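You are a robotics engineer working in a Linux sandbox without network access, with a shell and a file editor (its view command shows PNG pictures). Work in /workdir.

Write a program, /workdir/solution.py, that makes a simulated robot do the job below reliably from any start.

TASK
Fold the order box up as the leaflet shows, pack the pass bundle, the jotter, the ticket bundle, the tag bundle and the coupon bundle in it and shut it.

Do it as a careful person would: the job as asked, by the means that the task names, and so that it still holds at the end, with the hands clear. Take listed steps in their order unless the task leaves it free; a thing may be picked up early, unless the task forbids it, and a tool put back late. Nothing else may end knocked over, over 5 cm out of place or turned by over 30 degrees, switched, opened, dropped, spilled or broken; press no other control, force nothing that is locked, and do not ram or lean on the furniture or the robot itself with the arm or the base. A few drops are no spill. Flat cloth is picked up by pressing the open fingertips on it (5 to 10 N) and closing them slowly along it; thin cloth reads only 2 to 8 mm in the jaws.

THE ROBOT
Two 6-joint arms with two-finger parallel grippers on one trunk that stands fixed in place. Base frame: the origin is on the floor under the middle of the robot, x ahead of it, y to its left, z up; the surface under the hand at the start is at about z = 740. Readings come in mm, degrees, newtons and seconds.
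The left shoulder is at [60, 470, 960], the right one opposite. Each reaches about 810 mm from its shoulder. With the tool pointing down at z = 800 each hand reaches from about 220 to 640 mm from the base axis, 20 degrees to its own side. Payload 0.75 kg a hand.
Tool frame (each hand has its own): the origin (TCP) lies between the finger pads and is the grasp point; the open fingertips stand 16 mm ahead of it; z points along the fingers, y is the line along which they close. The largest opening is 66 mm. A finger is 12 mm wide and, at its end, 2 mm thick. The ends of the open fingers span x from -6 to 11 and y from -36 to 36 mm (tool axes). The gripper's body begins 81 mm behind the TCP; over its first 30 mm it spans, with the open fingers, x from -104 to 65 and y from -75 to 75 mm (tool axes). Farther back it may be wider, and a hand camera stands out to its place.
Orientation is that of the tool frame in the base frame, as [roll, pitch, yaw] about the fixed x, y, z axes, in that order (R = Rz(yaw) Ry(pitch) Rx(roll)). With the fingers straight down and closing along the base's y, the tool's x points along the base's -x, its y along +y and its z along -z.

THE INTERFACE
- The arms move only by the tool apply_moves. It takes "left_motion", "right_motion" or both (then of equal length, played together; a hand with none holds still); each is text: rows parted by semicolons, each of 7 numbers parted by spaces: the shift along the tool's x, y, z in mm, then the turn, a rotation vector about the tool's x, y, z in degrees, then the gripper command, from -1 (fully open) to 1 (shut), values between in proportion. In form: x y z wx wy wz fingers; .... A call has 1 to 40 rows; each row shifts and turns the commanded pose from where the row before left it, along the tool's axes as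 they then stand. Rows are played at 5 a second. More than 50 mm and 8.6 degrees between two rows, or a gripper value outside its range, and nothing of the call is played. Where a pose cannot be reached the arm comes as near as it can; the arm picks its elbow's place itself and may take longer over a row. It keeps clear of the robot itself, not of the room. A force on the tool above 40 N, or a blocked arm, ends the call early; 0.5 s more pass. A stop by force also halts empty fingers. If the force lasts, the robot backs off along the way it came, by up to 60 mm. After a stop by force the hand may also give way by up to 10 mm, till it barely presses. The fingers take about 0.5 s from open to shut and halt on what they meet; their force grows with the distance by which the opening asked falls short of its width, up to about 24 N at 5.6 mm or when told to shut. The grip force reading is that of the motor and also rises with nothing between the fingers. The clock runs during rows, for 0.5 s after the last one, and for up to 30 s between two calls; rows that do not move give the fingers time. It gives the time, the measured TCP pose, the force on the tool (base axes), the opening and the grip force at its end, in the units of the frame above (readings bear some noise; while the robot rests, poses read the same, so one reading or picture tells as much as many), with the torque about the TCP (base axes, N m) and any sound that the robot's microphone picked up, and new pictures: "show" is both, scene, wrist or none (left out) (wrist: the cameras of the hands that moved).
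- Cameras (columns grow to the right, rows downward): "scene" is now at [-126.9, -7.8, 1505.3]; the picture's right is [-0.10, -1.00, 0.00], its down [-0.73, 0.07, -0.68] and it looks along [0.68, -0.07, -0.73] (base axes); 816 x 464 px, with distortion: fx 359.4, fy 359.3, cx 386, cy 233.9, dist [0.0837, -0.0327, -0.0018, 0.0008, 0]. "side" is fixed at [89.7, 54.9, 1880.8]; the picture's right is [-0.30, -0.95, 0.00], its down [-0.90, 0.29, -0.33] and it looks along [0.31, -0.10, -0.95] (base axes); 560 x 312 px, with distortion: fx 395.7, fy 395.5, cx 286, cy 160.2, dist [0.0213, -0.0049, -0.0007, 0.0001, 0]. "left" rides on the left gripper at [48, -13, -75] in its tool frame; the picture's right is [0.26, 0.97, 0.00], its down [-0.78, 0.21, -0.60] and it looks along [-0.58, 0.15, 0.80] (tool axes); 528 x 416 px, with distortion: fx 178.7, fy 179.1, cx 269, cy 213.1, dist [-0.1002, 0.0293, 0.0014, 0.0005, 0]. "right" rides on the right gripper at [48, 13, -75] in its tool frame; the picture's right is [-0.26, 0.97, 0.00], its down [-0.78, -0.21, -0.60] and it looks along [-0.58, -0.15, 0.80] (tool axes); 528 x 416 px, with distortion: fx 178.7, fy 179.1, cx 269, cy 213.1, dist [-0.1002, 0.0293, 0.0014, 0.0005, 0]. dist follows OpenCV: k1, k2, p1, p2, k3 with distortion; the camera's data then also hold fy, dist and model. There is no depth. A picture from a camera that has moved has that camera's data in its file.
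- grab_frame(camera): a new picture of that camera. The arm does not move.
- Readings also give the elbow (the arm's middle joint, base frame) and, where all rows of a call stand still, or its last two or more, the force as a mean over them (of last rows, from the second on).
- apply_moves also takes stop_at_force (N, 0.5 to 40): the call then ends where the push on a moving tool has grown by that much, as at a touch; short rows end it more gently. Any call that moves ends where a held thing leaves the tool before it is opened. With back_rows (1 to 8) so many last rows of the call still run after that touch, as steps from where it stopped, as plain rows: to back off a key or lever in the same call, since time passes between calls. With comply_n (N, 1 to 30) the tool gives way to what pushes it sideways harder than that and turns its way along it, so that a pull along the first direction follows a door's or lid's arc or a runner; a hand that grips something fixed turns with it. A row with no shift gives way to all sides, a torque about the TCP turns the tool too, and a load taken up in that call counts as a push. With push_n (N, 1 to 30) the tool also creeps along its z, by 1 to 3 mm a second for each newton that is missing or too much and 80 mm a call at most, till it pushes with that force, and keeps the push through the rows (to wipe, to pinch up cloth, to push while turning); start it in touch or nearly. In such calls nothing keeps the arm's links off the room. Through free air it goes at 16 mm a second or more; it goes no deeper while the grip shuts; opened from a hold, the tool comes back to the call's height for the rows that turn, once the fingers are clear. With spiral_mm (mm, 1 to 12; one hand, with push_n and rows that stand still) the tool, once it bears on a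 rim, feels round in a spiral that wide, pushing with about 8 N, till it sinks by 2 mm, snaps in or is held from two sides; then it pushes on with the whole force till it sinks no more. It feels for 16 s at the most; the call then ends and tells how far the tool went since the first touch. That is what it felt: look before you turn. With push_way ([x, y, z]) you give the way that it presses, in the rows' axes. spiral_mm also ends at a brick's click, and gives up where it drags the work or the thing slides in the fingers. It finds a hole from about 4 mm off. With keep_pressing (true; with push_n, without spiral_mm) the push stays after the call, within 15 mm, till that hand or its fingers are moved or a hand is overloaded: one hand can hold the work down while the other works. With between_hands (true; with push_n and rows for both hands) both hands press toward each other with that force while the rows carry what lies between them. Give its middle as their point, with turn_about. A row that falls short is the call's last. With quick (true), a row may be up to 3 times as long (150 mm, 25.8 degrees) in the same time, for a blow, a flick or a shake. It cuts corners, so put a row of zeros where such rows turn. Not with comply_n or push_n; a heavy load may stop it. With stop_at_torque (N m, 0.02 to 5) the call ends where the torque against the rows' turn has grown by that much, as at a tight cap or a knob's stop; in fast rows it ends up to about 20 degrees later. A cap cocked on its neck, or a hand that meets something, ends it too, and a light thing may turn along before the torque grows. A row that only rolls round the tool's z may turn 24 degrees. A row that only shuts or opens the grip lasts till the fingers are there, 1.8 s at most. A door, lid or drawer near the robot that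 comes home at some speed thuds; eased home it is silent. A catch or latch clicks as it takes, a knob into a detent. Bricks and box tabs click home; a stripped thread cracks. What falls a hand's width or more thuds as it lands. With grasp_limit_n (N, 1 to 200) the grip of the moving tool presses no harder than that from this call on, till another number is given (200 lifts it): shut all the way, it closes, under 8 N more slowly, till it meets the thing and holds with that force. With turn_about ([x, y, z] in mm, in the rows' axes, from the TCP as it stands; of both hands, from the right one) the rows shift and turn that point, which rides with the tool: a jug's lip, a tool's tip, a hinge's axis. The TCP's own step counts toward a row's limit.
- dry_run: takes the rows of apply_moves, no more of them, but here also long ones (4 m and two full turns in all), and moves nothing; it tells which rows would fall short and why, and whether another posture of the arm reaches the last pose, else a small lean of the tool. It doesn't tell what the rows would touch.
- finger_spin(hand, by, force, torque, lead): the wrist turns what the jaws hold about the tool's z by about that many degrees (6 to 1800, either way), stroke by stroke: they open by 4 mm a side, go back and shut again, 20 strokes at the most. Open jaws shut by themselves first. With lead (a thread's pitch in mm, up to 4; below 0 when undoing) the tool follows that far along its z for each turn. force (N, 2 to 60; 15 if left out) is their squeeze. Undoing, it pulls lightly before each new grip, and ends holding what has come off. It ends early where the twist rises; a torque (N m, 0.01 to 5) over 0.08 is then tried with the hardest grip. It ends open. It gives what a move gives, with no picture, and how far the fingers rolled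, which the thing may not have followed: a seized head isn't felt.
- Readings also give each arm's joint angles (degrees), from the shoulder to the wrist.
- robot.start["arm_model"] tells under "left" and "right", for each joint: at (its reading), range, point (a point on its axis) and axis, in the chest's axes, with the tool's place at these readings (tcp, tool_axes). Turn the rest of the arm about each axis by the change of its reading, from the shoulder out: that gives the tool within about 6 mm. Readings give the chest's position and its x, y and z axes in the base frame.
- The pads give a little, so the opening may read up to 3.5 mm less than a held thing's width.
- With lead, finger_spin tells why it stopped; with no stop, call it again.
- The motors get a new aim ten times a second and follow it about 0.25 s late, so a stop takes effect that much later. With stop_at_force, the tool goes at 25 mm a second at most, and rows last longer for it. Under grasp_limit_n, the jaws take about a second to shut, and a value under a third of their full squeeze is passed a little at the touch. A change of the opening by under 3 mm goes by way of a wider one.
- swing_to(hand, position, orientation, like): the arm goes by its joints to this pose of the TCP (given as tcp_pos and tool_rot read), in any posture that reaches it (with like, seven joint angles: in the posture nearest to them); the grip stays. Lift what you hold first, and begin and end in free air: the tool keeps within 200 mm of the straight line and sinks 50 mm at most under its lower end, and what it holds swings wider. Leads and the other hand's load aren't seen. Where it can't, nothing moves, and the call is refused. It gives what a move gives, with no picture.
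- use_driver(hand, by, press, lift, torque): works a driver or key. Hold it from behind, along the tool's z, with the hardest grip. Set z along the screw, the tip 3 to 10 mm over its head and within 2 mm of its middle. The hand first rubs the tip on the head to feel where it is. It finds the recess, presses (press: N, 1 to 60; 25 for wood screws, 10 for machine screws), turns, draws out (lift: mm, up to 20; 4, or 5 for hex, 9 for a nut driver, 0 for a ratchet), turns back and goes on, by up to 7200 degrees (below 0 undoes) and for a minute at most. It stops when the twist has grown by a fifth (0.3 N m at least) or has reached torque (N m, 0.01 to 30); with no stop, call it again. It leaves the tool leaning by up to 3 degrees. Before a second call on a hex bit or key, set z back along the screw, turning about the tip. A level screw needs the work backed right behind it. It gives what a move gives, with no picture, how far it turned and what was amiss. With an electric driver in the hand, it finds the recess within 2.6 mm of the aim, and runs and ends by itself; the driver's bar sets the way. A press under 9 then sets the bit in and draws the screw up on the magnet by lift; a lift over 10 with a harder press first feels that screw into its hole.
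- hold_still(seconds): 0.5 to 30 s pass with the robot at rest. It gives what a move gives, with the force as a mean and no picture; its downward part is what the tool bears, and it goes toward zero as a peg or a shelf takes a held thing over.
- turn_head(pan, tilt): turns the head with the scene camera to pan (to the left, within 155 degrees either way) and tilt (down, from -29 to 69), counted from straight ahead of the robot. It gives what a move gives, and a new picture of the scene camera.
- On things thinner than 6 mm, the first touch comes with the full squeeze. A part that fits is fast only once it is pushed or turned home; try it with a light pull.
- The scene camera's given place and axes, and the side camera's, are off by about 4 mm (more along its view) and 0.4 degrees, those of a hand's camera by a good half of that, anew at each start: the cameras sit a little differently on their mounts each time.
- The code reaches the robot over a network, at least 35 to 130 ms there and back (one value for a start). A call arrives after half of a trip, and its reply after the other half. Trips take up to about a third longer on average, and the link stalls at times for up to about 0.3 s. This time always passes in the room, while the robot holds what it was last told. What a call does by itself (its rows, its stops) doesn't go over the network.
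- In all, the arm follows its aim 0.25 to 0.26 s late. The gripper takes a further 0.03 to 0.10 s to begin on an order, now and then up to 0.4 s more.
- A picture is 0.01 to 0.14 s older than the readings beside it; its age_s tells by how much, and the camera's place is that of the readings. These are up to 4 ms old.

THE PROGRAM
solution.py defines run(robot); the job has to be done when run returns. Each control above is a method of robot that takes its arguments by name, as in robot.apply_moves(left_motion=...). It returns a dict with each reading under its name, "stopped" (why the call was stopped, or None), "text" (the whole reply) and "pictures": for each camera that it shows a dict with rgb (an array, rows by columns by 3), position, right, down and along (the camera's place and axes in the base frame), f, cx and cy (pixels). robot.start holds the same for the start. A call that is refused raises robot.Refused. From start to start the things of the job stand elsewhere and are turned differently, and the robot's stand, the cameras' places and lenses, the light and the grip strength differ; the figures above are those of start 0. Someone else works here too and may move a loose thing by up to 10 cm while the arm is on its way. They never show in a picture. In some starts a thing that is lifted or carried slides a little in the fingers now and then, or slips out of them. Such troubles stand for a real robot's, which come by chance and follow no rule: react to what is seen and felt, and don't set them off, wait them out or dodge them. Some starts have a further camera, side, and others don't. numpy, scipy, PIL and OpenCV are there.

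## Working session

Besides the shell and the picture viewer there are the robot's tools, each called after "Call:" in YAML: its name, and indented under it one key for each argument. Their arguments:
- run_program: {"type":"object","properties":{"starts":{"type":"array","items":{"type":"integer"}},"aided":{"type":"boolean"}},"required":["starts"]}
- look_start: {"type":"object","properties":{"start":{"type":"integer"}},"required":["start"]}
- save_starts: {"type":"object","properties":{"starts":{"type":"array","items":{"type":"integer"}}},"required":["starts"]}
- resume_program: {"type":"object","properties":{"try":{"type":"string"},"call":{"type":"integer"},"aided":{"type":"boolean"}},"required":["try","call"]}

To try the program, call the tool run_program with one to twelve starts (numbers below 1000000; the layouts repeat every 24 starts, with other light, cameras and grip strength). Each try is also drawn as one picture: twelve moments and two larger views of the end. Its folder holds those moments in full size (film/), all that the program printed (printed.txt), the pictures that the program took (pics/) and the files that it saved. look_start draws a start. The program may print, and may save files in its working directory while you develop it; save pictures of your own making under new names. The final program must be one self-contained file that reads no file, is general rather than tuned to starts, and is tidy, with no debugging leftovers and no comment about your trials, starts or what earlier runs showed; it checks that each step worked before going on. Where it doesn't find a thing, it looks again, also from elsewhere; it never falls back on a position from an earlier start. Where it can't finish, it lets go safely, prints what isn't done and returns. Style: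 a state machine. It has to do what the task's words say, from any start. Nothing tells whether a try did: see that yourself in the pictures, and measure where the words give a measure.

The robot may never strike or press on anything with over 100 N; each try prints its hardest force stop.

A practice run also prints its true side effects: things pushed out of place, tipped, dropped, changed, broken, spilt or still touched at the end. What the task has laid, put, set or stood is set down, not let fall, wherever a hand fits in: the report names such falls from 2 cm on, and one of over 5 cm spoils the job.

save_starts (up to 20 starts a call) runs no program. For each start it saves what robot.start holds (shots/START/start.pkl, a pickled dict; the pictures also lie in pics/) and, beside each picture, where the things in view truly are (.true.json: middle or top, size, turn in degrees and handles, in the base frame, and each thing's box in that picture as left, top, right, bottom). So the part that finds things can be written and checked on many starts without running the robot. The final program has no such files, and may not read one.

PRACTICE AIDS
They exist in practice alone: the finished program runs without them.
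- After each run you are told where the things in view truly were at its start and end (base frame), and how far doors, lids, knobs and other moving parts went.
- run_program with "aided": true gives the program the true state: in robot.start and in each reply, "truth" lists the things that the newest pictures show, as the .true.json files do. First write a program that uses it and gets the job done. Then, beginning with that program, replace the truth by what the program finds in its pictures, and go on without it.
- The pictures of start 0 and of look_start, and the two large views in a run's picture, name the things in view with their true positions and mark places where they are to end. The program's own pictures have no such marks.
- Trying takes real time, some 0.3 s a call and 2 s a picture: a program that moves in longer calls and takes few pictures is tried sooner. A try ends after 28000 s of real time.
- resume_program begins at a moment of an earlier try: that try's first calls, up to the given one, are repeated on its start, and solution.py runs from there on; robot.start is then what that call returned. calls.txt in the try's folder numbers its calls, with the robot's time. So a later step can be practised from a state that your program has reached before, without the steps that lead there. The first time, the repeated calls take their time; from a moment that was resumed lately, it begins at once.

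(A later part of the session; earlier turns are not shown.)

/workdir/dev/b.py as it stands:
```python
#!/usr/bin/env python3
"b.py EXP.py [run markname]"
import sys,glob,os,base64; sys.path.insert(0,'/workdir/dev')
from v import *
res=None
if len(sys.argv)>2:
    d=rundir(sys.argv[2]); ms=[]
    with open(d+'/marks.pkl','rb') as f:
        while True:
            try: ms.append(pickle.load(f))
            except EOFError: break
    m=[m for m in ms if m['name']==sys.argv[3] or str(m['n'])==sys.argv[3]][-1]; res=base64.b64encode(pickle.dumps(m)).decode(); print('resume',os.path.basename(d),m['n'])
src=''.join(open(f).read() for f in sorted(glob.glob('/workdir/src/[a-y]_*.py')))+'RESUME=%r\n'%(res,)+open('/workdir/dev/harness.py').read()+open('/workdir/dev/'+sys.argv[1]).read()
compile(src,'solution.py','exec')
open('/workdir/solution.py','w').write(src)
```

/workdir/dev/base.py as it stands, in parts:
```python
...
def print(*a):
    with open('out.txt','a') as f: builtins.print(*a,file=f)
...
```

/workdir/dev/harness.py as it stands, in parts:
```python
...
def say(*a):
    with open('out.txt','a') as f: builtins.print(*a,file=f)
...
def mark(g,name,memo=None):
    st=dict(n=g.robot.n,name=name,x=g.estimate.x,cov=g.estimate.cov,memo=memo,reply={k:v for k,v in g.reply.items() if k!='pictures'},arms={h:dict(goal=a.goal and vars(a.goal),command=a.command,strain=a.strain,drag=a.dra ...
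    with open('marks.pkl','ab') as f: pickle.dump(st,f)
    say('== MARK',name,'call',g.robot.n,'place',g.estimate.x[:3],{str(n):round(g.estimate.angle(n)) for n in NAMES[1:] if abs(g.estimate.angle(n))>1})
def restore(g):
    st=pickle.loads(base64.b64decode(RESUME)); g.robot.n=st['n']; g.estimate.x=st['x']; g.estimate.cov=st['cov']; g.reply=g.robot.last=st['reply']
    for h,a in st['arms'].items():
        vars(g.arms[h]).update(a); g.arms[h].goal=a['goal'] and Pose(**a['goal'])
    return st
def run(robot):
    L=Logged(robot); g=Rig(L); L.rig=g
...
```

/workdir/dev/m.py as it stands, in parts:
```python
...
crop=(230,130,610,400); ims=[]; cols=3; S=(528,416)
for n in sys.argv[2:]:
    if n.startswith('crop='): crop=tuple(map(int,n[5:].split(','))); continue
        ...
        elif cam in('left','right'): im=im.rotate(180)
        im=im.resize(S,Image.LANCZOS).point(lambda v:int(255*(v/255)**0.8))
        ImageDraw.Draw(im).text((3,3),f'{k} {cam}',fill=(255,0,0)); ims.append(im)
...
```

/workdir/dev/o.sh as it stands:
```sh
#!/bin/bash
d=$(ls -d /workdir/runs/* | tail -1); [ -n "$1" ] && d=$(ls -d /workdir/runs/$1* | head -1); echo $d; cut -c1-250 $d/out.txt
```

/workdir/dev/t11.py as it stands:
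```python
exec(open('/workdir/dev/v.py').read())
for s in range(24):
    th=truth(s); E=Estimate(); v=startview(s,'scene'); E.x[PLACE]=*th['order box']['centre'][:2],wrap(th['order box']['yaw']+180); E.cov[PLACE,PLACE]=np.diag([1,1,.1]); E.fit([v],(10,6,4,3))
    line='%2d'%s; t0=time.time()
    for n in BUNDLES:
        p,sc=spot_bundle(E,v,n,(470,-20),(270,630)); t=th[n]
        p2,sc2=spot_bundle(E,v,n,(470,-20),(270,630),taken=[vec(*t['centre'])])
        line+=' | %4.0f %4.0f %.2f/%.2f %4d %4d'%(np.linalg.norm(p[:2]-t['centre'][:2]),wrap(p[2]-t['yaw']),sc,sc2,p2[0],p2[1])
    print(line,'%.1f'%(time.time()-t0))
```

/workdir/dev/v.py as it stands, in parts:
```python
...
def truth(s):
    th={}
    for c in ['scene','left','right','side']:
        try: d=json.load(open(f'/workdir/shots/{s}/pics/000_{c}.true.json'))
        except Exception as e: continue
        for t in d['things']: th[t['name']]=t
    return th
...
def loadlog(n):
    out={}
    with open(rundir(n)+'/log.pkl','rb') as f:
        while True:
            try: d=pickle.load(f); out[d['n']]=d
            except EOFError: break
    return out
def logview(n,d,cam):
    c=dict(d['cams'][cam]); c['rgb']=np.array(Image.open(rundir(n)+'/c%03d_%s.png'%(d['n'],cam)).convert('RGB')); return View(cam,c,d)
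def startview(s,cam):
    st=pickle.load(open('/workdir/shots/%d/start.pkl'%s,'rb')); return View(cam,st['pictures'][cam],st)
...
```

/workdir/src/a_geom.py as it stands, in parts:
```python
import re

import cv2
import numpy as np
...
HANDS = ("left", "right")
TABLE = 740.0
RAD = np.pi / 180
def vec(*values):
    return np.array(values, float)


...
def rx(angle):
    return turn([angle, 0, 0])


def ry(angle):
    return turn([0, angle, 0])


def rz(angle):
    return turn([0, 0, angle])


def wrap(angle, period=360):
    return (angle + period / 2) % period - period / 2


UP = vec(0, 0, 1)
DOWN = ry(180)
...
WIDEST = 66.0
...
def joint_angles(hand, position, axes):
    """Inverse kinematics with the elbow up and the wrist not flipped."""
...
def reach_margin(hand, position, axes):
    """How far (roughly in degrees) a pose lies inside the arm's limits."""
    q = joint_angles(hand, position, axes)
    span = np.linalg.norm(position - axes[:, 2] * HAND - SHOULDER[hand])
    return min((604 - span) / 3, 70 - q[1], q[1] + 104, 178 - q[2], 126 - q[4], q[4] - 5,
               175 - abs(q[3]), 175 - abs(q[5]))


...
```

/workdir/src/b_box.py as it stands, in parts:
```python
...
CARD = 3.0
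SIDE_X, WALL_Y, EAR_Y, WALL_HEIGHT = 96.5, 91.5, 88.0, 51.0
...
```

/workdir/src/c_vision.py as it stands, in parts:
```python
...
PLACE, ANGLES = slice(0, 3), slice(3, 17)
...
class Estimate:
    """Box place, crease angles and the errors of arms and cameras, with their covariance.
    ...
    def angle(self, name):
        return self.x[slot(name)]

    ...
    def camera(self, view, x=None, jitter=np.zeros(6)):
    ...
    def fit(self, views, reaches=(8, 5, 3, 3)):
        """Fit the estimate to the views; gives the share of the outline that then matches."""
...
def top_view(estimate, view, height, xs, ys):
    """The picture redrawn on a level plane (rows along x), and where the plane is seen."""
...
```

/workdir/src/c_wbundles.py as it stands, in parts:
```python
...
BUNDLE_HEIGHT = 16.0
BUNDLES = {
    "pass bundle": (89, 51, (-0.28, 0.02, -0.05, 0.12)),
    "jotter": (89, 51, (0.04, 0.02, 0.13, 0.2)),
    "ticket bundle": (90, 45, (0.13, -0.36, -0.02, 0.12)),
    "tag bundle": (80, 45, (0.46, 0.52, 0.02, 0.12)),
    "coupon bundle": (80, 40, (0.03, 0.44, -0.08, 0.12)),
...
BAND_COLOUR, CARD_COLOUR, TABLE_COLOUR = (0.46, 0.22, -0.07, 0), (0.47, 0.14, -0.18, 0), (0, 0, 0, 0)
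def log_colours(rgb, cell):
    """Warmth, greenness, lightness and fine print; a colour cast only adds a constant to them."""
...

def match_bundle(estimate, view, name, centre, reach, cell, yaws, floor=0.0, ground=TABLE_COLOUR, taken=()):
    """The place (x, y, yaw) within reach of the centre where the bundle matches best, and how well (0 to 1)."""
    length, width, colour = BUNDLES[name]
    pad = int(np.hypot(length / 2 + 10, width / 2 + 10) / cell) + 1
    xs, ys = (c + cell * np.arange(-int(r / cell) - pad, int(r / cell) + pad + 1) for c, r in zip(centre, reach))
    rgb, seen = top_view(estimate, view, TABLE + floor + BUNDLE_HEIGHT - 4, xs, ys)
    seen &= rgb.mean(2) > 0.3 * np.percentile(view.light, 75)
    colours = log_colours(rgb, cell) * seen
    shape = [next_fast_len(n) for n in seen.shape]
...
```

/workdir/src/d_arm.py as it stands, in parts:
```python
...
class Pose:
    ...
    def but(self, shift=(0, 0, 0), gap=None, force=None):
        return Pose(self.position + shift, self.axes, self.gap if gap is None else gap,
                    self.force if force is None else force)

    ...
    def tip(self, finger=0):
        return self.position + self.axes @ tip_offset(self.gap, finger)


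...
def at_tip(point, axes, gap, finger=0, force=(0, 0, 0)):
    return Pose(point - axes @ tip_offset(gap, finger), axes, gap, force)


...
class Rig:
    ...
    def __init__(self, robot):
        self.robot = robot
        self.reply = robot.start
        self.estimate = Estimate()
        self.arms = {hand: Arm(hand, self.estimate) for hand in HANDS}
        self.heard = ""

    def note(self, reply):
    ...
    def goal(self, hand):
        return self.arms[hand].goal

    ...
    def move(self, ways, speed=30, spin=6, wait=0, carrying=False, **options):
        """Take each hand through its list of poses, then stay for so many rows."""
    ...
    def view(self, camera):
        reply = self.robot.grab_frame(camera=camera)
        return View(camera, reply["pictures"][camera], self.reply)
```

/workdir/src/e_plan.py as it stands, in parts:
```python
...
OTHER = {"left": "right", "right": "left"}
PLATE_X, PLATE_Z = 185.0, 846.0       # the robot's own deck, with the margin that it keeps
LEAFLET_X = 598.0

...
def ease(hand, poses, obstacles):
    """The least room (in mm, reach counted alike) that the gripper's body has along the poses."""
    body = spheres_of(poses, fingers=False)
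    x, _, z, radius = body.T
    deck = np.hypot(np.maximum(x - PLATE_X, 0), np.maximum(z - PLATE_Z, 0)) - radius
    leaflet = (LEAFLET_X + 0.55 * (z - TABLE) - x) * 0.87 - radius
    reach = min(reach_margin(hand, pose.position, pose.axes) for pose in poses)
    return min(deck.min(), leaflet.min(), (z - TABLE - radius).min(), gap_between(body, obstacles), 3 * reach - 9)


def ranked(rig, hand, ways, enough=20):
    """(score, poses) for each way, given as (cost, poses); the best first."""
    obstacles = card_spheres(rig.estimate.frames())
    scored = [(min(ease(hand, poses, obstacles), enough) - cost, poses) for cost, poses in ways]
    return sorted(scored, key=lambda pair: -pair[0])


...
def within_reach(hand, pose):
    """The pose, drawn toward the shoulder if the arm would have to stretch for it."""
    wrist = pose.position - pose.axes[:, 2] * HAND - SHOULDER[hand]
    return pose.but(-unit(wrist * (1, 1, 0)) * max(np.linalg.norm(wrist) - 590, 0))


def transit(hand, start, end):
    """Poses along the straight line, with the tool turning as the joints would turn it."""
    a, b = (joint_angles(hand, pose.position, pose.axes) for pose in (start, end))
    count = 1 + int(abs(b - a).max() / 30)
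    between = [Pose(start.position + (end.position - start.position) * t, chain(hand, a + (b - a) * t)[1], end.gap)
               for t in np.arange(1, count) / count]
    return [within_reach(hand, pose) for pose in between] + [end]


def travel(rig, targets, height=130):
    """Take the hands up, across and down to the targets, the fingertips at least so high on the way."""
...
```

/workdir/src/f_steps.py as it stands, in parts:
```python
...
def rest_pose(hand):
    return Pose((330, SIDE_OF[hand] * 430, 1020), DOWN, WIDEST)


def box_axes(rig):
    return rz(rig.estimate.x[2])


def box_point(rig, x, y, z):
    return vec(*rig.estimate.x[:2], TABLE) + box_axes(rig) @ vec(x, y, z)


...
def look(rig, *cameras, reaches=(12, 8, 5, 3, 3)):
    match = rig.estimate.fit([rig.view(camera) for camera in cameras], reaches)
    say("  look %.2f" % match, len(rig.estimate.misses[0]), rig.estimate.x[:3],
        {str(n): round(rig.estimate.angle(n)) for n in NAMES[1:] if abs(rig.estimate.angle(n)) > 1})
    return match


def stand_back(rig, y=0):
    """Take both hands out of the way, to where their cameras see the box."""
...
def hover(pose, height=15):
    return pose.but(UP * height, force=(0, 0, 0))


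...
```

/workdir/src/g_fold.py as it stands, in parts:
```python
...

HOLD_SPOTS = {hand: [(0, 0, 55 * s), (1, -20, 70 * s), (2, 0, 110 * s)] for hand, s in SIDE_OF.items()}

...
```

```bash
cd /workdir && python3 - <<'EOF'
s=open('src/c_wbundles.py').read()
a=s.index('def match_bundle')
s=s[:a]+'''def bundle_regions(name, offsets, cell, parallax):
    """Soft masks of the ground round a bundle, its top, its band and the sides that show, in its own axes."""
    length, width, _ = BUNDLES[name]

    def patch(middle, *half):
        return np.clip((half - abs(offsets - middle)) / cell + 0.5, 0, 1).prod(-1)

    top, band = patch(0, length / 2, width / 2), patch((0.277 * length, 0), 0.1 * length, width / 2)
    whole, around = (np.max([patch(t * parallax, length / 2 + rim, width / 2 + rim) for t in (0, 0.5, 1)], 0)
                     for rim in (0, 10))
    return np.float32([around - whole, top - band, band, whole - top])


def match_bundle(estimate, view, name, centre, reach, cell, yaws, floor=0.0, ground=TABLE_COLOUR):
    """The place (x, y, yaw) within reach of the centre where the bundle matches best, and how well (0 to 1)."""
    eye = estimate.camera(view)[0]
    parallax = (eye[:2] - centre[:2]) * min(BUNDLE_HEIGHT / (eye[2] - TABLE - floor), 0.2)
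    pad = int((68 + np.linalg.norm(parallax)) / cell)
    xs, ys = (c + cell * np.arange(-int(reach / cell) - pad, int(reach / cell) + pad + 1) for c in centre[:2])
    rgb, seen = top_view(estimate, view, TABLE + floor + BUNDLE_HEIGHT, xs, ys)
    seen &= cv2.blur(rgb.mean(2), (3, 3)) > 0.25 * np.percentile(view.light, 75)
    colours = log_colours(rgb, cell) * seen
    shape = [next_fast_len(n) for n in seen.shape]
    layers = rfft2(np.float32([seen, (colours**2).sum(0), *colours]), shape)
    colour = BUNDLES[name][2]
    palette = np.float32([ground, colour, BAND_COLOUR, (*colour[:2], colour[2] - 0.3, 0.15)])
    expected = palette[1:3] - palette[0]
    offsets = np.stack(np.meshgrid(*[cell * np.arange(pad, -pad - 1, -1)] * 2, indexing="ij"), -1)
    best = vec(*centre[:2], 0), 0.0
    for yaw in yaws:
        own = rz(yaw)[:2, :2]
        regions = bundle_regions(name, offsets @ own, cell, parallax @ own)
        sums = irfft2(rfft2(regions, shape)[:, None] * layers, shape)[..., 2 * pad:len(xs), 2 * pad:len(ys)]
        counts, count = sums[:, 0], sums[:, 0].sum(0) + 1
        shown, drawn = sums[:, 2:].sum(0), np.tensordot(palette.T, counts, 1)
        shared = np.tensordot(palette, sums[:, 2:], 2) - (shown * drawn).sum(0) / count
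        spread = sums[:, 1].sum(0) + np.tensordot((palette**2).sum(1), counts, 1) - (shown**2 + drawn**2).sum(0) / count
        means = sums[:3, 2:] / (counts[:3, None] + 1)
        steps = means[1:] - means[0]
        likeness = np.tensordot(expected, steps, 2) / np.sqrt((expected**2).sum() * (steps**2).sum((0, 1)) + 1e-6)
        visible = np.min(counts[:3] / regions[:3].sum((1, 2))[:, None, None], 0)
        scores = 2 * shared / (spread + 0.1) * np.maximum(likeness, 0)**4 * np.clip(visible / 0.45, 0, 1)
        i, j = np.unravel_index(scores.argmax(), scores.shape)
        if scores[i, j] > best[1]:
            best = vec(xs[i + pad], ys[j + pad], yaw), scores[i, j]
    return best


def spot_bundle(estimate, view, name, centres, reach=132, **where):
    """Search coarsely round each of the centres, then finely."""
    place, _ = max((match_bundle(estimate, view, name, centre, reach, 4.0, range(-180, 180, 12), **where)
                    for centre in centres), key=lambda found: found[1])
    return match_bundle(estimate, view, name, place, 7, 1.0, place[2] + np.arange(-12, 13, 2), **where)


'''
open('src/c_wbundles.py','w').write(s)
open('dev/t11.py','w').write('''exec(open('/workdir/dev/v.py').read())
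C=[vec(x,y) for x in (340,600) for y in (-520,-260,0,260,520)]
for s in range(24):
    th=truth(s); E=Estimate(); v=startview(s,'scene'); E.x[PLACE]=*th['order box']['centre'][:2],wrap(th['order box']['yaw']+180); E.cov[PLACE,PLACE]=np.diag([1,1,.1]); E.fit([v],(10,6,4,3))
    line='%2d'%s; t0=time.time()
    for n in BUNDLES:
        p,sc=spot_bundle(E,v,n,C); t=th[n]
        p2,sc2=spot_bundle(E,v,n,[c for c in C if abs(c-t['centre'][:2]).max()>170])
        line+=' | %4.0f %4.0f %.2f/%.2f %4d %4d'%(np.linalg.norm(p[:2]-t['centre'][:2]),wrap(p[2]-t['yaw']),sc,sc2,p2[0],p2[1])
    print(line,'%.1f'%(time.time()-t0))
''')
EOF
python3 dev/t11.py
```

```text
 0 |    4    1 0.61/0.26  271  -56 |    6   -3 0.65/0.31  337  385 |    4   -3 0.65/0.14  320 -443 |    1    1 0.74/0.38  572 -435 |    2   -1 0.66/0.24  349 -393 8.3
 1 |    4    4 0.66/0.32  264 -200 |    4    2 0.59/0.27  399  460 |    2    1 0.69/0.11  575  431 |  229   14 0.38/0.38  411 -342 |    1    0 0.67/0.23  580 -229 11.4
 2 |    9   -2 0.65/0.30  293 -179 |    8   -6 0.59/0.28  368  368 |  196  110 0.14/0.14  472 -422 |    4   -2 0.78/0.38  512 -386 |    3    0 0.71/0.10  382  357 11.9
 3 |    5   -1 0.62/0.30  307  123 |    8   -2 0.68/0.33  303  393 |    5   -2 0.66/0.13  533 -385 |    4    1 0.78/0.21  493  366 |    3   -1 0.66/0.27  553 -346 9.0
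 4 |    6    0 0.64/0.33  308   60 |    7   -1 0.66/0.30  240 -367 |    4    2 0.60/0.16  245 -338 |    1   -2 0.78/0.33  288 -366 |    3   -1 0.64/0.14  461 -518 8.0
 5 |    8   -1 0.67/0.27  512  370 |   10   -1 0.63/0.25  555 -435 |    5    2 0.71/0.15  510  369 |    2   -1 0.75/0.38  313 -349 |    1    0 0.69/0.27  609 -321 8.1
 6 |    8   -3 0.48/0.25  512  419 |    9   -2 0.48/0.32  339  461 |    6    0 0.64/0.14  511  415 |    3   -2 0.64/0.16  492  435 |    1    0 0.72/0.11  499  421 8.2
 7 |    7   -1 0.67/0.27  250  345 |    9   -3 0.61/0.31  361  405 |    3   -1 0.67/0.15  249  345 |    1    1 0.73/0.38  388 -413 |    1   -2 0.70/0.27  540 -436 7.6
 8 |    7   -3 0.64/0.19  283 -429 |    7    1 0.63/0.24  360  381 |    5    0 0.60/0.14  243 -464 |    2    2 0.77/0.39  548 -435 |    3   -1 0.73/0.27  302 -472 7.4
 9 |    4    0 0.58/0.30  477  397 |   11   -2 0.49/0.19  465 -345 |    3   -1 0.70/0.12  461 -340 |    1   -1 0.79/0.17  277  227 |  196   79 0.28/0.28  457 -398 7.2
10 |    7   -2 0.65/0.20  398 -302 |    5    1 0.65/0.32  326  395 |    7   -2 0.66/0.18  586  464 |    4   -3 0.72/0.42  575 -181 |    3   -4 0.61/0.30  409 -355 7.6
11 |    9   -1 0.66/0.26  258  139 |  269  -25 0.30/0.30  400  354 |    4    0 0.69/0.11  481 -339 |    1   -1 0.76/0.16  722   22 |  228   92 0.27/0.27  458 -376 7.5
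12 |    4    3 0.58/0.20  312 -227 |    9    0 0.60/0.30  272  508 |    4    0 0.72/0.21  463 -444 |    3   -1 0.73/0.36  363 -400 |    2   -2 0.66/0.08  271  475 8.3
13 |    7   -1 0.64/0.27  335  -82 |   11   -6 0.59/0.30  281  378 |    2    2 0.70/0.12  466  415 |    1    1 0.74/0.21  713   92 |  344 -136 0.24/0.24  337 -485 9.6
14 |    4    3 0.66/0.23  541  427 |    7   -1 0.63/0.30  239  473 |    7   -1 0.64/0.15  235  472 |    5    0 0.81/0.21  565  403 |  246  -34 0.30/0.30  437 -407 8.3
15 |    4    1 0.68/0.29  291  139 |   11   -9 0.58/0.31  353  501 |    6   -1 0.73/0.19  323 -408 |    4    0 0.79/0.39  342 -324 |    4   -1 0.71/0.31  304 -464 8.0
16 |    7   -1 0.66/0.22  257  134 |    7    2 0.66/0.28  447 -374 |    4    1 0.73/0.13  413  368 |    3   -3 0.77/0.38  524 -286 |    1    0 0.68/0.29  533 -433 8.0
17 |   10   -2 0.50/0.27  327 -400 |  987 -138 0.29/0.29  261 -614 |    3   -3 0.65/0.13  392  197 |    2    2 0.75/0.27  512 -463 |    4    4 0.54/0.38  329 -490 8.4
18 |    9   -2 0.60/0.25  509  326 |    9   -1 0.65/0.29  324  203 |    4   -1 0.70/0.14  508  325 |    1    0 0.80/0.24  501  358 |  205   23 0.30/0.13  501  329 8.7
19 |    7   -1 0.65/0.30  255 -363 |    6   -2 0.61/0.28  221 -547 |    6    0 0.75/0.14  479  250 |    4    0 0.79/0.20  474  272 |  253   24 0.28/0.28  387 -506 8.7
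20 |    9    0 0.66/0.22  569  360 |    9    2 0.67/0.36  238  479 |    4    2 0.67/0.16  234  473 |    1   -1 0.72/0.38  609 -295 |    2    2 0.69/0.25  557  -82 9.7
21 |    7    0 0.61/0.25  276  116 |    7    4 0.58/0.26  664 -432 |    4    0 0.71/0.21  234 -375 |    1    0 0.70/0.39  654 -446 |    2    2 0.66/0.28  278 -341 7.9
22 |    4    1 0.65/0.29  253  -35 |    7   -1 0.66/0.27  644 -488 |    5    2 0.70/0.14  490  171 |    4    0 0.75/0.37  675 -382 |    4   -1 0.63/0.24  296 -535 7.5
23 |    5    3 0.64/0.27  450  307 |    7   -3 0.66/0.27  529  337 |    5    0 0.61/0.15  338  442 |    2   -1 0.79/0.22  311  454 |    3   -1 0.69/0.28  446 -383 7.6
```

```bash
cd /workdir && cat > src/g_pack.py <<'EOF'


# ------------------------------------------------------ handling the bundles

BERTHS = {      # x, y and yaw in the box's frame, and the height of what the bundle rests on
    "pass bundle": (-29, 30, 0, CARD),
    "jotter": (-29, 30, 0, CARD + BUNDLE_HEIGHT),
    "ticket bundle": (-29, -43, 0, CARD),
    "tag bundle": (-31, -43, 0, CARD + BUNDLE_HEIGHT),
    "coupon bundle": (50, -9, 90, CARD),
}
TABLE_TILES = [vec(x, y) for x in (340, 600) for y in (-520, -260, 0, 260, 520)]
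SURE = 0.44
GRIP_HEIGHT = 4.5


class Bundle:
    """Where a bundle lies: x, y and yaw, and the height of what it rests on."""

    def __init__(self, name, place, floor=0.0):
        self.name, self.place, self.floor = name, place, floor
        self.length, self.width = BUNDLES[name][:2]

    def distance(self, points):
        """The least level distance of the points from the bundle."""
        local = abs((points[:, :2] - self.place[:2]) @ rz(self.place[2])[:2, :2]) - (self.length / 2, self.width / 2)
        return (np.linalg.norm(np.maximum(local, 0), axis=1) + np.minimum(local.max(1), 0)).min()

    def points(self):
        grid = np.stack(np.meshgrid(*[np.linspace(-0.5, 0.5, 7)] * 2), -1).reshape(-1, 2) * (self.length, self.width)
        return self.place[:2] + grid @ rz(self.place[2])[:2, :2].T

    def grip(self, lean, flip, reverse, shift, tilt=0):
        """The open gripper astride the bundle."""
        along = rz(self.place[2] + reverse)
        height = TABLE + self.floor + GRIP_HEIGHT + 5 * np.sin(lean * RAD) + 0.2 * abs(tilt)
        point = vec(*self.place[:2], height) + along @ vec(shift + 5 * np.tan(lean * RAD), 0, 0)
        return at_tip(point, along @ rx(tilt) @ ry(-lean) @ DOWN @ rz(flip), min(self.width + 15, WIDEST))


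def berth(rig, name):
    x, y, yaw, floor = BERTHS[name]
    return Bundle(name, vec(*box_point(rig, x, y, 0)[:2], rig.estimate.x[2] + yaw), floor)


def transfers(rig, bundle, target):
    """The best hand for taking the bundle to the target, with its score and its two grips."""
    others = [other for other in rig.bundles.values() if other.name != bundle.name and other.floor >= bundle.floor]
    ways = []
    for lean, flip, reverse, shift, tilt in product((0, 10, 20), (0, 180), (0, 180), (0, -15, 15), (0, -5, 5)):
        grip = bundle.grip(lean, flip, reverse, shift, tilt)
        tips = np.array([grip.tip(finger) for finger in (-1, 1)])
        crowding = max([11 - other.distance(tips) for other in others] + [0])
        cost = lean / 4 + abs(shift) / 4 + abs(tilt) + crowding
        ways += [(cost, [grip, target.grip(lean, flip, turned, shift)]) for turned in (0, 180)]
    best = {}
    for hand in HANDS:
        swivel = lambda poses: np.ptp([joint_angles(hand, p.position, p.axes)[5] for p in poses])
        options = [(cost + swivel(poses) / 100, poses) for cost, poses in ways
                   if min(reach_margin(hand, p.position, p.axes) for p in poses) > 2]
        best[hand] = ranked(rig, hand, options, 12)[0] if options else (-99, None)
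    hand = max(HANDS, key=lambda hand: best[hand][0])
    say("  transfer", bundle.name, hand, round(best[hand][0]))
    return (hand, *best[hand])


def see_bundle(rig, view, name, centres, floor=0.0, **search):
    ground = CARD_COLOUR if floor else TABLE_COLOUR
    place, score = spot_bundle(rig.estimate, view, name, centres, floor=floor, ground=ground, **search)
    say("  see", name, view.camera, place, "%.2f" % score, errs(rig, name, place))
    return Bundle(name, place, floor) if score > SURE else None


def carry_way(rig, hand, start, end):
    """Poses from one grip to the other: low over the table, and just over the walls of the tray."""
    poses = []
    for pose in [start] + transit(hand, start, end, 20):
        local = abs((pose.tip() - box_point(rig, 0, 0, 0)) @ box_axes(rig))[:2] - (SIDE_X, WALL_Y)
        clear = np.linalg.norm(np.maximum(local, 0)) if rig.estimate.angle("front") > 45 else 999
        height = TABLE + GRIP_HEIGHT + np.interp(clear, (85, 125), (67, 32))
        poses.append(within_reach(hand, pose.but(UP * (height - pose.tip()[2]), force=(0, 0, 1))))
    return poses


def move_bundle(rig, name, target):
    """Pick the bundle up where the hand's camera shows it and set it down at the target."""
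    bundle = rig.bundles[name]
    hand, score, grips = transfers(rig, bundle, target)
    travel(rig, {hand: within_reach(hand, hover(grips[0], 80)), OTHER[hand]: rest_pose(OTHER[hand])}, 100)
    bundle = rig.bundles[name] = see_bundle(rig, rig.view(hand), name, [bundle.place], bundle.floor)
    hand, score, (take, leave) = transfers(rig, bundle, target)
    travel(rig, {hand: hover(take, 25)}, 60)
    rig.move({hand: [take]}, speed=8)
    shut = bundle.width - 9
    rig.move({hand: [take.but(gap=shut)]}, wait=2)
    way = carry_way(rig, hand, take.but(gap=shut), leave.but(gap=shut))
    rig.move({hand: way}, speed=22, carrying=True)
    view = rig.view(hand)
    now = rig.now(hand)
    see_bundle(rig, view, name, [now.tip()], now.tip()[2] - TABLE - GRIP_HEIGHT, reach=24)
    rig.move({hand: [hover(leave.but(gap=shut), 8)]}, speed=12, carrying=True)
    rig.move({hand: [leave.but(gap=shut, force=(0, 0, -3))]}, speed=3)
    free = leave.but(gap=bundle.width + 7)
    rig.move({hand: [free]}, wait=2)
    rig.move({hand: [hover(free, 20), within_reach(hand, hover(free, 95 - target.floor))]}, speed=15)
    rig.move({hand: [rig.goal(hand).but(gap=WIDEST)]})
    rig.bundles[name] = see_bundle(rig, rig.view(hand), name, [target.place], target.floor, reach=40) or target
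EOF
python3 - <<'EOF'
import re
def sub(f,a,b):
    s=open(f).read(); assert a in s,(f,a); open(f,'w').write(s.replace(a,b))
sub('src/a_geom.py','import re\n','import re\nfrom itertools import product\n')
sub('src/d_arm.py','        self.heard = ""\n','        self.bundles = {}\n        self.heard = ""\n')
sub('src/e_plan.py','def transit(hand, start, end):','def transit(hand, start, end, step=400):')
sub('src/e_plan.py','count = 1 + int(abs(b - a).max() / 30)','count = 1 + int(max(abs(b - a).max() / 30, np.linalg.norm(end.position - start.position) / step))')
sub('src/e_plan.py','    leaflet = (LEAFLET_X + 0.55 * (z - TABLE) - x) * 0.87 - radius','    leaflet = np.maximum((LEAFLET_X + 0.55 * (z - TABLE) - x) * 0.87, abs(y) - LEAFLET_Y) - radius')
sub('src/e_plan.py','x, _, z, radius = body.T','x, y, z, radius = body.T')
sub('src/e_plan.py','LEAFLET_X = 598.0','LEAFLET_X, LEAFLET_Y = 598.0, 320.0')
sub('src/g_fold.py','[(0, 0, 55 * s), (1, -20, 70 * s), (2, 0, 110 * s)]','[(0, 0, 55 * s), (1, -20, 70 * s), (2, 0, 110 * s)]')
sub('dev/harness.py',"memo=memo,","memo=memo,bundles={n:vars(b) for n,b in g.bundles.items()},")
sub('dev/harness.py',"    return st\n","    for n,b in st.get('bundles',{}).items(): g.bundles[n]=Bundle(n,b['place'],b['floor'])\n    return st\n")
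open('dev/harness.py','a').write('''def errs(g,name,place):
    t=g.robot.truth.get(name)
    if not t: return ''
    return 'off %s %.0f z%.0f tilt %s'%((place[:2]-t['centre'][:2])@rz(t['yaw'])[:2,:2],wrap(place[2]-t['yaw']),t['centre'][2]-748,t['tilt'])
''')
EOF
cat > dev/e17.py <<'EOF'
VERBOSE=False
def experiment(g,st):
    global VERBOSE
    E=g.estimate
    travel(g,{h:rest_pose(h) for h in HANDS}); v=g.view('scene')
    for n in BUNDLES: g.bundles[n]=see_bundle(g,v,n,TABLE_TILES)
    for n in BUNDLES:
        VERBOSE=n in('pass bundle','coupon bundle')
        move_bundle(g,n,berth(g,n))
    VERBOSE=False
    stand_back(g); look(g,'scene',*HANDS); mark(g,'packed')
    b=g.robot.truth['order box inside']
    for n in BUNDLES: t=g.robot.truth[n]; say(n,(vec(*t['centre'])-b['top' if 'top' in b else 'centre'])@rz(b['yaw']+180),t['yaw']-b['yaw'],t['tilt'])
EOF
python3 dev/b.py e17.py 36 seated
```

```text
resume 036_start2 196
```

Call:
resume_program:
  try: "036_start2"
  call: 196
  aided: true

```text
start 2: the program ran to its end; ended at 397 s after 17 calls; force stops 0; side effects: none; picture: runs/040_start2/film.png
truly, at the start (base frame, mm): order box middle [411.0, 80.0, 741.0], turned -172.0 degrees; pass bundle middle [373.0, 376.0, 748.0], turned -28.0 degrees; order box inside top [411.0, 78.0, 743.0], turned -172.0 degrees; jotter middle [561.0, 384.0, 748.0], turned 42.0 degrees; ticket bundle middle [626.0, -300.0, 748.0], turned -62.0 degrees; tag bundle middle [332.0, -444.0, 748.0], turned 96.0 degrees; coupon bundle middle [509.0, -386.0, 748.0], turned -136.0 degrees; order box right lid wing middle [332.0, -166.0, 741.0], turned to 0.0 degrees (shut 90.0, open 0.0); order box right front ear middle [274.0, 180.0, 741.0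], turned to -0.0 degrees (shut 90.0, open 0.0); order box right back ear middle [306.0, -52.0, 741.0], turned to 0.0 degrees (shut 90.0, open 0.0); order box right side middle [289.0, 63.0, 741.0], turned to 0.0 degrees (shut 90.0, open 0.0); order box front wall middle [394.0, 196.0, 741.0], turned to -0.0 degrees (shut 90.0, open 0.0); order box lid middle [442.0, -147.0, 741.0], turned to 0.0 degrees (shut 90.0, open 0.0); order box wall top middle [390.0, 225.0, 741.0], turned to -0.0 degrees (shut 90.0, open 0.0); order box back wall middle [427.0, -36.0, 741.0], turned to -0.0 degrees (shut 90.0, open 0.0); order box inner wall middle [387.0, 253.0, 741.0], turned to -0.0 degrees (shut 90.0, open 0.0)
truly, at the end (base frame, mm): order box middle [399.0, 11.0, 742.0], turned -180.0 degrees; pass bundle middle [371.0, 43.0, 751.0], turned 1.0 degrees; order box inside top [399.0, 10.0, 743.0], turned -180.0 degrees; jotter middle [561.0, 384.0, 748.0], turned 42.0 degrees; ticket bundle middle [626.0, -300.0, 748.0], turned -62.0 degrees; tag bundle middle [332.0, -444.0, 748.0], turned 96.0 degrees; coupon bundle middle [509.0, -386.0, 748.0], turned -136.0 degrees; order box lid flap middle [400.0, -325.0, 742.0], turned to 0.3 degrees (shut 90.0, open 0.0); order box left front ear middle [467.0, 100.0, 767.0], turned to 89.6 degrees (shut 90.0, open 0.0); order box wall top middle [399.0, 100.0, 793.0], turned to 89.9 degrees (shut 90.0, open 0.0); order box front wall middle [399.0, 103.0, 767.0], turned to 89.4 degrees (shut 90.0, open 0.0); order box inner wall middle [399.0, 96.0, 767.0], turned to 89.3 degrees (shut 90.0, open 0.0); order box right lid wing middle [288.0, -222.0, 742.0], turned to 0.4 degrees (shut 90.0, open 0.0); order box lid middle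 [400.0, -218.0, 741.0], turned to 0.0 degrees (shut 90.0, open 0.0); order box left lid wing middle [512.0, -221.0, 742.0], turned to 0.3 degrees (shut 90.0, open 0.0); order box left side middle [496.0, 12.0, 767.0], turned to 89.2 degrees (shut 90.0, open 0.0)
truly, parts that move: order box right lid wing turns from 90 (shut) to 0 (open) degrees: 0 at the start, 0 to 0.4 on the way, 0.4 at the end; order box right front ear turns from 90 (shut) to 0 (open) degrees: -0 at the start, -0 to 89.6 on the way, 89.6 at the end; order box right back ear turns from 90 (shut) to 0 (open) degrees: 0 at the start, 0 to 81.4 on the way, 81.2 at the end; order box right side turns from 90 (shut) to 0 (open) degrees: 0 at the start, 0 to 89.2 on the way, 89.2 at the end; order box front wall turns from 90 (shut) to 0 (open) degrees: -0 at the start, -0 to 89.4 on the way, 89.4 at the end; order box lid turns from 90 (shut) to 0 (open) degrees: 0 at the start, 0 to 0.1 on the way, 0 at the end; order box wall top turns from 90 (shut) to 0 (open) degrees: -0 at the start, -0 to 89.9 on the way, 89.9 at the end; order box back wall turns from 90 (shut) to 0 (open) degrees: -0 at the start, -0.1 to -0 on the way, -0 at the end
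```

```bash
cd /workdir && dev/o.sh
```

```text
/workdir/runs/040_start2
   TRUTH 198 ['scene'] ([400.0, 8.0, 742.0], 0.0, 0) {'wall top': 89.9, 'near back ear': 81.4, 'front wall': 89.4, 'inner wall': 89.3}
  see pass bundle scene [371. 366. -30.] 0.65 off [ 2.9 -9.8] -2 z0 tilt 0
  see jotter scene [556. 383.  36.] 0.60 off [-4.4  2.6] -6 z0 tilt 0
  see ticket bundle scene [ 619. -304.  -64.] 0.68 off [ 0.2 -8.1] -2 z0 tilt 0
  see tag bundle scene [ 327. -445.   94.] 0.77 off [-0.5  5.1] -2 z0 tilt 0
  see coupon bundle scene [ 502. -387. -136.] 0.70 off [ 5.7 -4.1] 0 z0 tilt 0
  transfer pass bundle left 11
199 t378 l tip [-24.9 364.7  85.4] err [1.1 2.7 0.9] 0.5 F [ 2.3 -0.3  2.2] gap 64.5 0.0  
199 t378 r tip [ -69.8 -433.5  266.5] err [1.4 0.5 2.5] 0.4 F [-0.1  0.5 -1.8] gap 65.7 0.1  
   TRUTH 200 ['left'] ([400.0, 8.0, 742.0], 0.0, 0) {'wall top': 89.9, 'front wall': 89.4, 'inner wall': 89.3, 'near side': 89.2, 'far side': 89.2}
  see pass bundle left [371. 366. -28.] 0.63 off [ 2.9 -9.8] 0 z0 tilt 0
  transfer pass bundle left 11
201 t379 l tip [-25.8 364.7  31.9] err [0.1 2.6 2.4] 0.8 F [ 1.1 -1.1  1.8] gap 64.5 0.0  
202 t380 l tip [-25.7 364.7   4.4] err [ 0.3  2.7 -0.1] 0.3 F [ 0.8 -0.   2.2] gap 64.5 0.0  
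203 t382 l tip [-25.9 364.7   4.1] err [ 0.1  2.7 -0.4] 0.4 F [-0.7  0.5  3.4] gap 50.0 28.1  
204 t386 l tip [-30.5  33.6  70.6] err [-1.5  3.5 -0.9] 0.7 F [-5.2  7.   0.5] gap 50.0 27.8  
   TRUTH 205 ['left'] ([400.0, 8.0, 742.0], 0.0, 0) {'wall top': 89.9, 'inner wall': 89.3, 'front wall': 89.4, 'near front ear': 89.6, 'near side': 89.2, 'far side': 89.2, 'near back ear': 81.4, 'far back ear': 84.2}
  see pass bundle left [370.   39.6   0. ] 0.54 off [-1.  -1.4] 0 z68 tilt 0
206 t388 l tip [-29.6  32.7  14. ] err [-0.7  2.6 -1.5] 0.5 F [ 1.  -1.3  0.9] gap 50.0 28.3  
207 t389 l tip [-30.9  33.5   3.4] err [-1.9  3.3 -4.1] 0.6 F [ 0.6 -0.   6.4] gap 50.0 28.1  
208 t391 l tip [-31.4  32.7   5. ] err [-2.4  2.6 -2.5] 0.7 F [-1.1  0.7 -4.5] gap 58.0 0.1  
209 t392 l tip [-31.2  32.4  96.3] err [-2.2  2.2 -3.2] 0.7 F [ 0.6  0.3 -3.5] gap 58.0 0.0  
210 t393 l tip [-30.8  30.9  99.7] err [-1.8  0.8  0.2] 0.5 F [-1.   0.9 -2.6] gap 65.9 0.1  
   TRUTH 211 ['left'] ([399.0, 11.0, 742.0], 0.0, 0) {'wall top': 89.9, 'inner wall': 89.3, 'front wall': 89.4, 'near front ear': 89.6, 'near side': 89.2, 'far side': 89.2, 'near back ear': 81.2, 'far back ear': 84.0}
  see pass bundle left [357.5  28.  -72. ] 0.44 off [-13.7 -14.7] -73 z3 tilt 0
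  transfer jotter left 12
  see jotter left [569. 372.  44.] 0.42 off [ -2.1 -14.3] 2 z0 tilt 0
Traceback (most recent call last):
  File "solution.py", line 1277, in run
    try: experiment(g,st)
         ~~~~~~~~~~^^^^^^
  File "solution.py", line 1302, in experiment
    move_bundle(g,n,berth(g,n))
    ~~~~~~~~~~~^^^^^^^^^^^^^^^^
  File "solution.py", line 1171, in move_bundle
    hand, score, (take, leave) = transfers(rig, bundle, target)
                                 ~~~~~~~~~^^^^^^^^^^^^^^^^^^^^^
  File "solution.py", line 1128, in transfers
    others = [other for other in rig.bundles.values() if other.name != bundle.name and other.floor >= bundle.floor]
                                                                       ^^^^^^^^^^^
AttributeError: 'NoneType' object has no attribute 'name'
```

```bash
cd /workdir && python3 dev/m.py 40 200l 205l 211l 213l cols=2 size=792,624
```

```text
(no output)
```

View /workdir/pics/m.png

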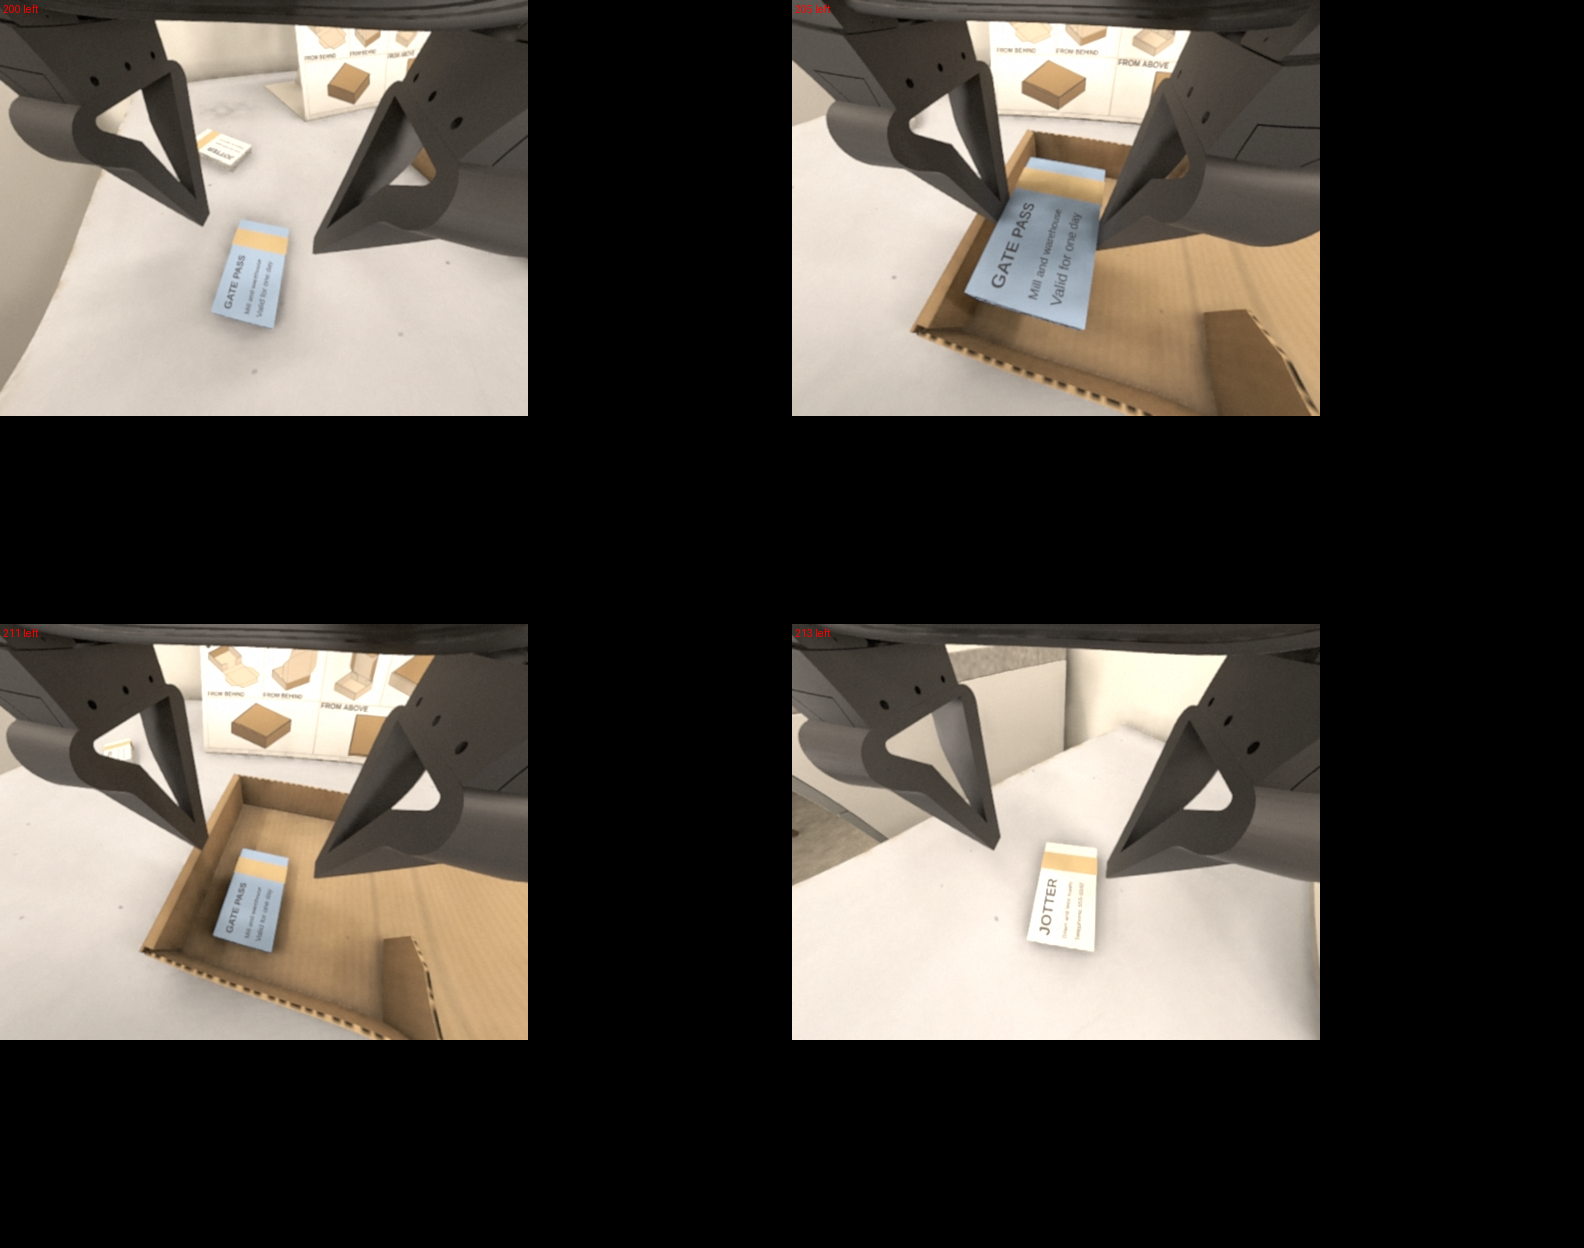

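```bash
cd /workdir && sed -i 's/im=im.resize(S,Image.LANCZOS)/im=im.resize(S,Image.LANCZOS)/; s/^for n in sys.argv\[2:\]:/for n in sorted(sys.argv[2:],key=lambda a:"=" not in a):/' dev/m.py && cat > dev/t12.py <<'EOF'
exec(open('/workdir/dev/v.py').read())
np.set_printoptions(precision=2)
L=loadlog(40); rows=[]
for n,name,c,fl in ((200,'pass bundle',(371,366),0),(205,'pass bundle',(370,39),66),(211,'pass bundle',(369,39),3),(213,'jotter',(569,372),0)):
    d=L[n]; E=Estimate(); E.x=d['x']; v=logview(40,d,'left')
    rgb,seen=top_view(E,v,756+fl,c[0]+np.arange(-80,80.),c[1]+np.arange(-80,80.)); f=log_colours(rgb,1.); f=f-np.median(f[:,seen],1)[:,None,None]
    rows.append(np.hstack([rgb*(0.4+0.6*seen[...,None])]+[np.repeat(np.clip(128+k*200,0,255)[...,None],3,2) for k in f]))
    print(f[:,70:90,70:90].mean((1,2)))
Image.fromarray(np.vstack(rows).astype(np.uint8)).resize((1200,960)).save('/workdir/pics/m.png')
EOF
python3 dev/t12.py
```

```text
[-0.28  0.    0.04  0.12]
[-0.43 -0.02 -0.05  0.04]
[-0.77 -0.12  0.3   0.03]
[-0.03  0.06  0.07  0.09]
```

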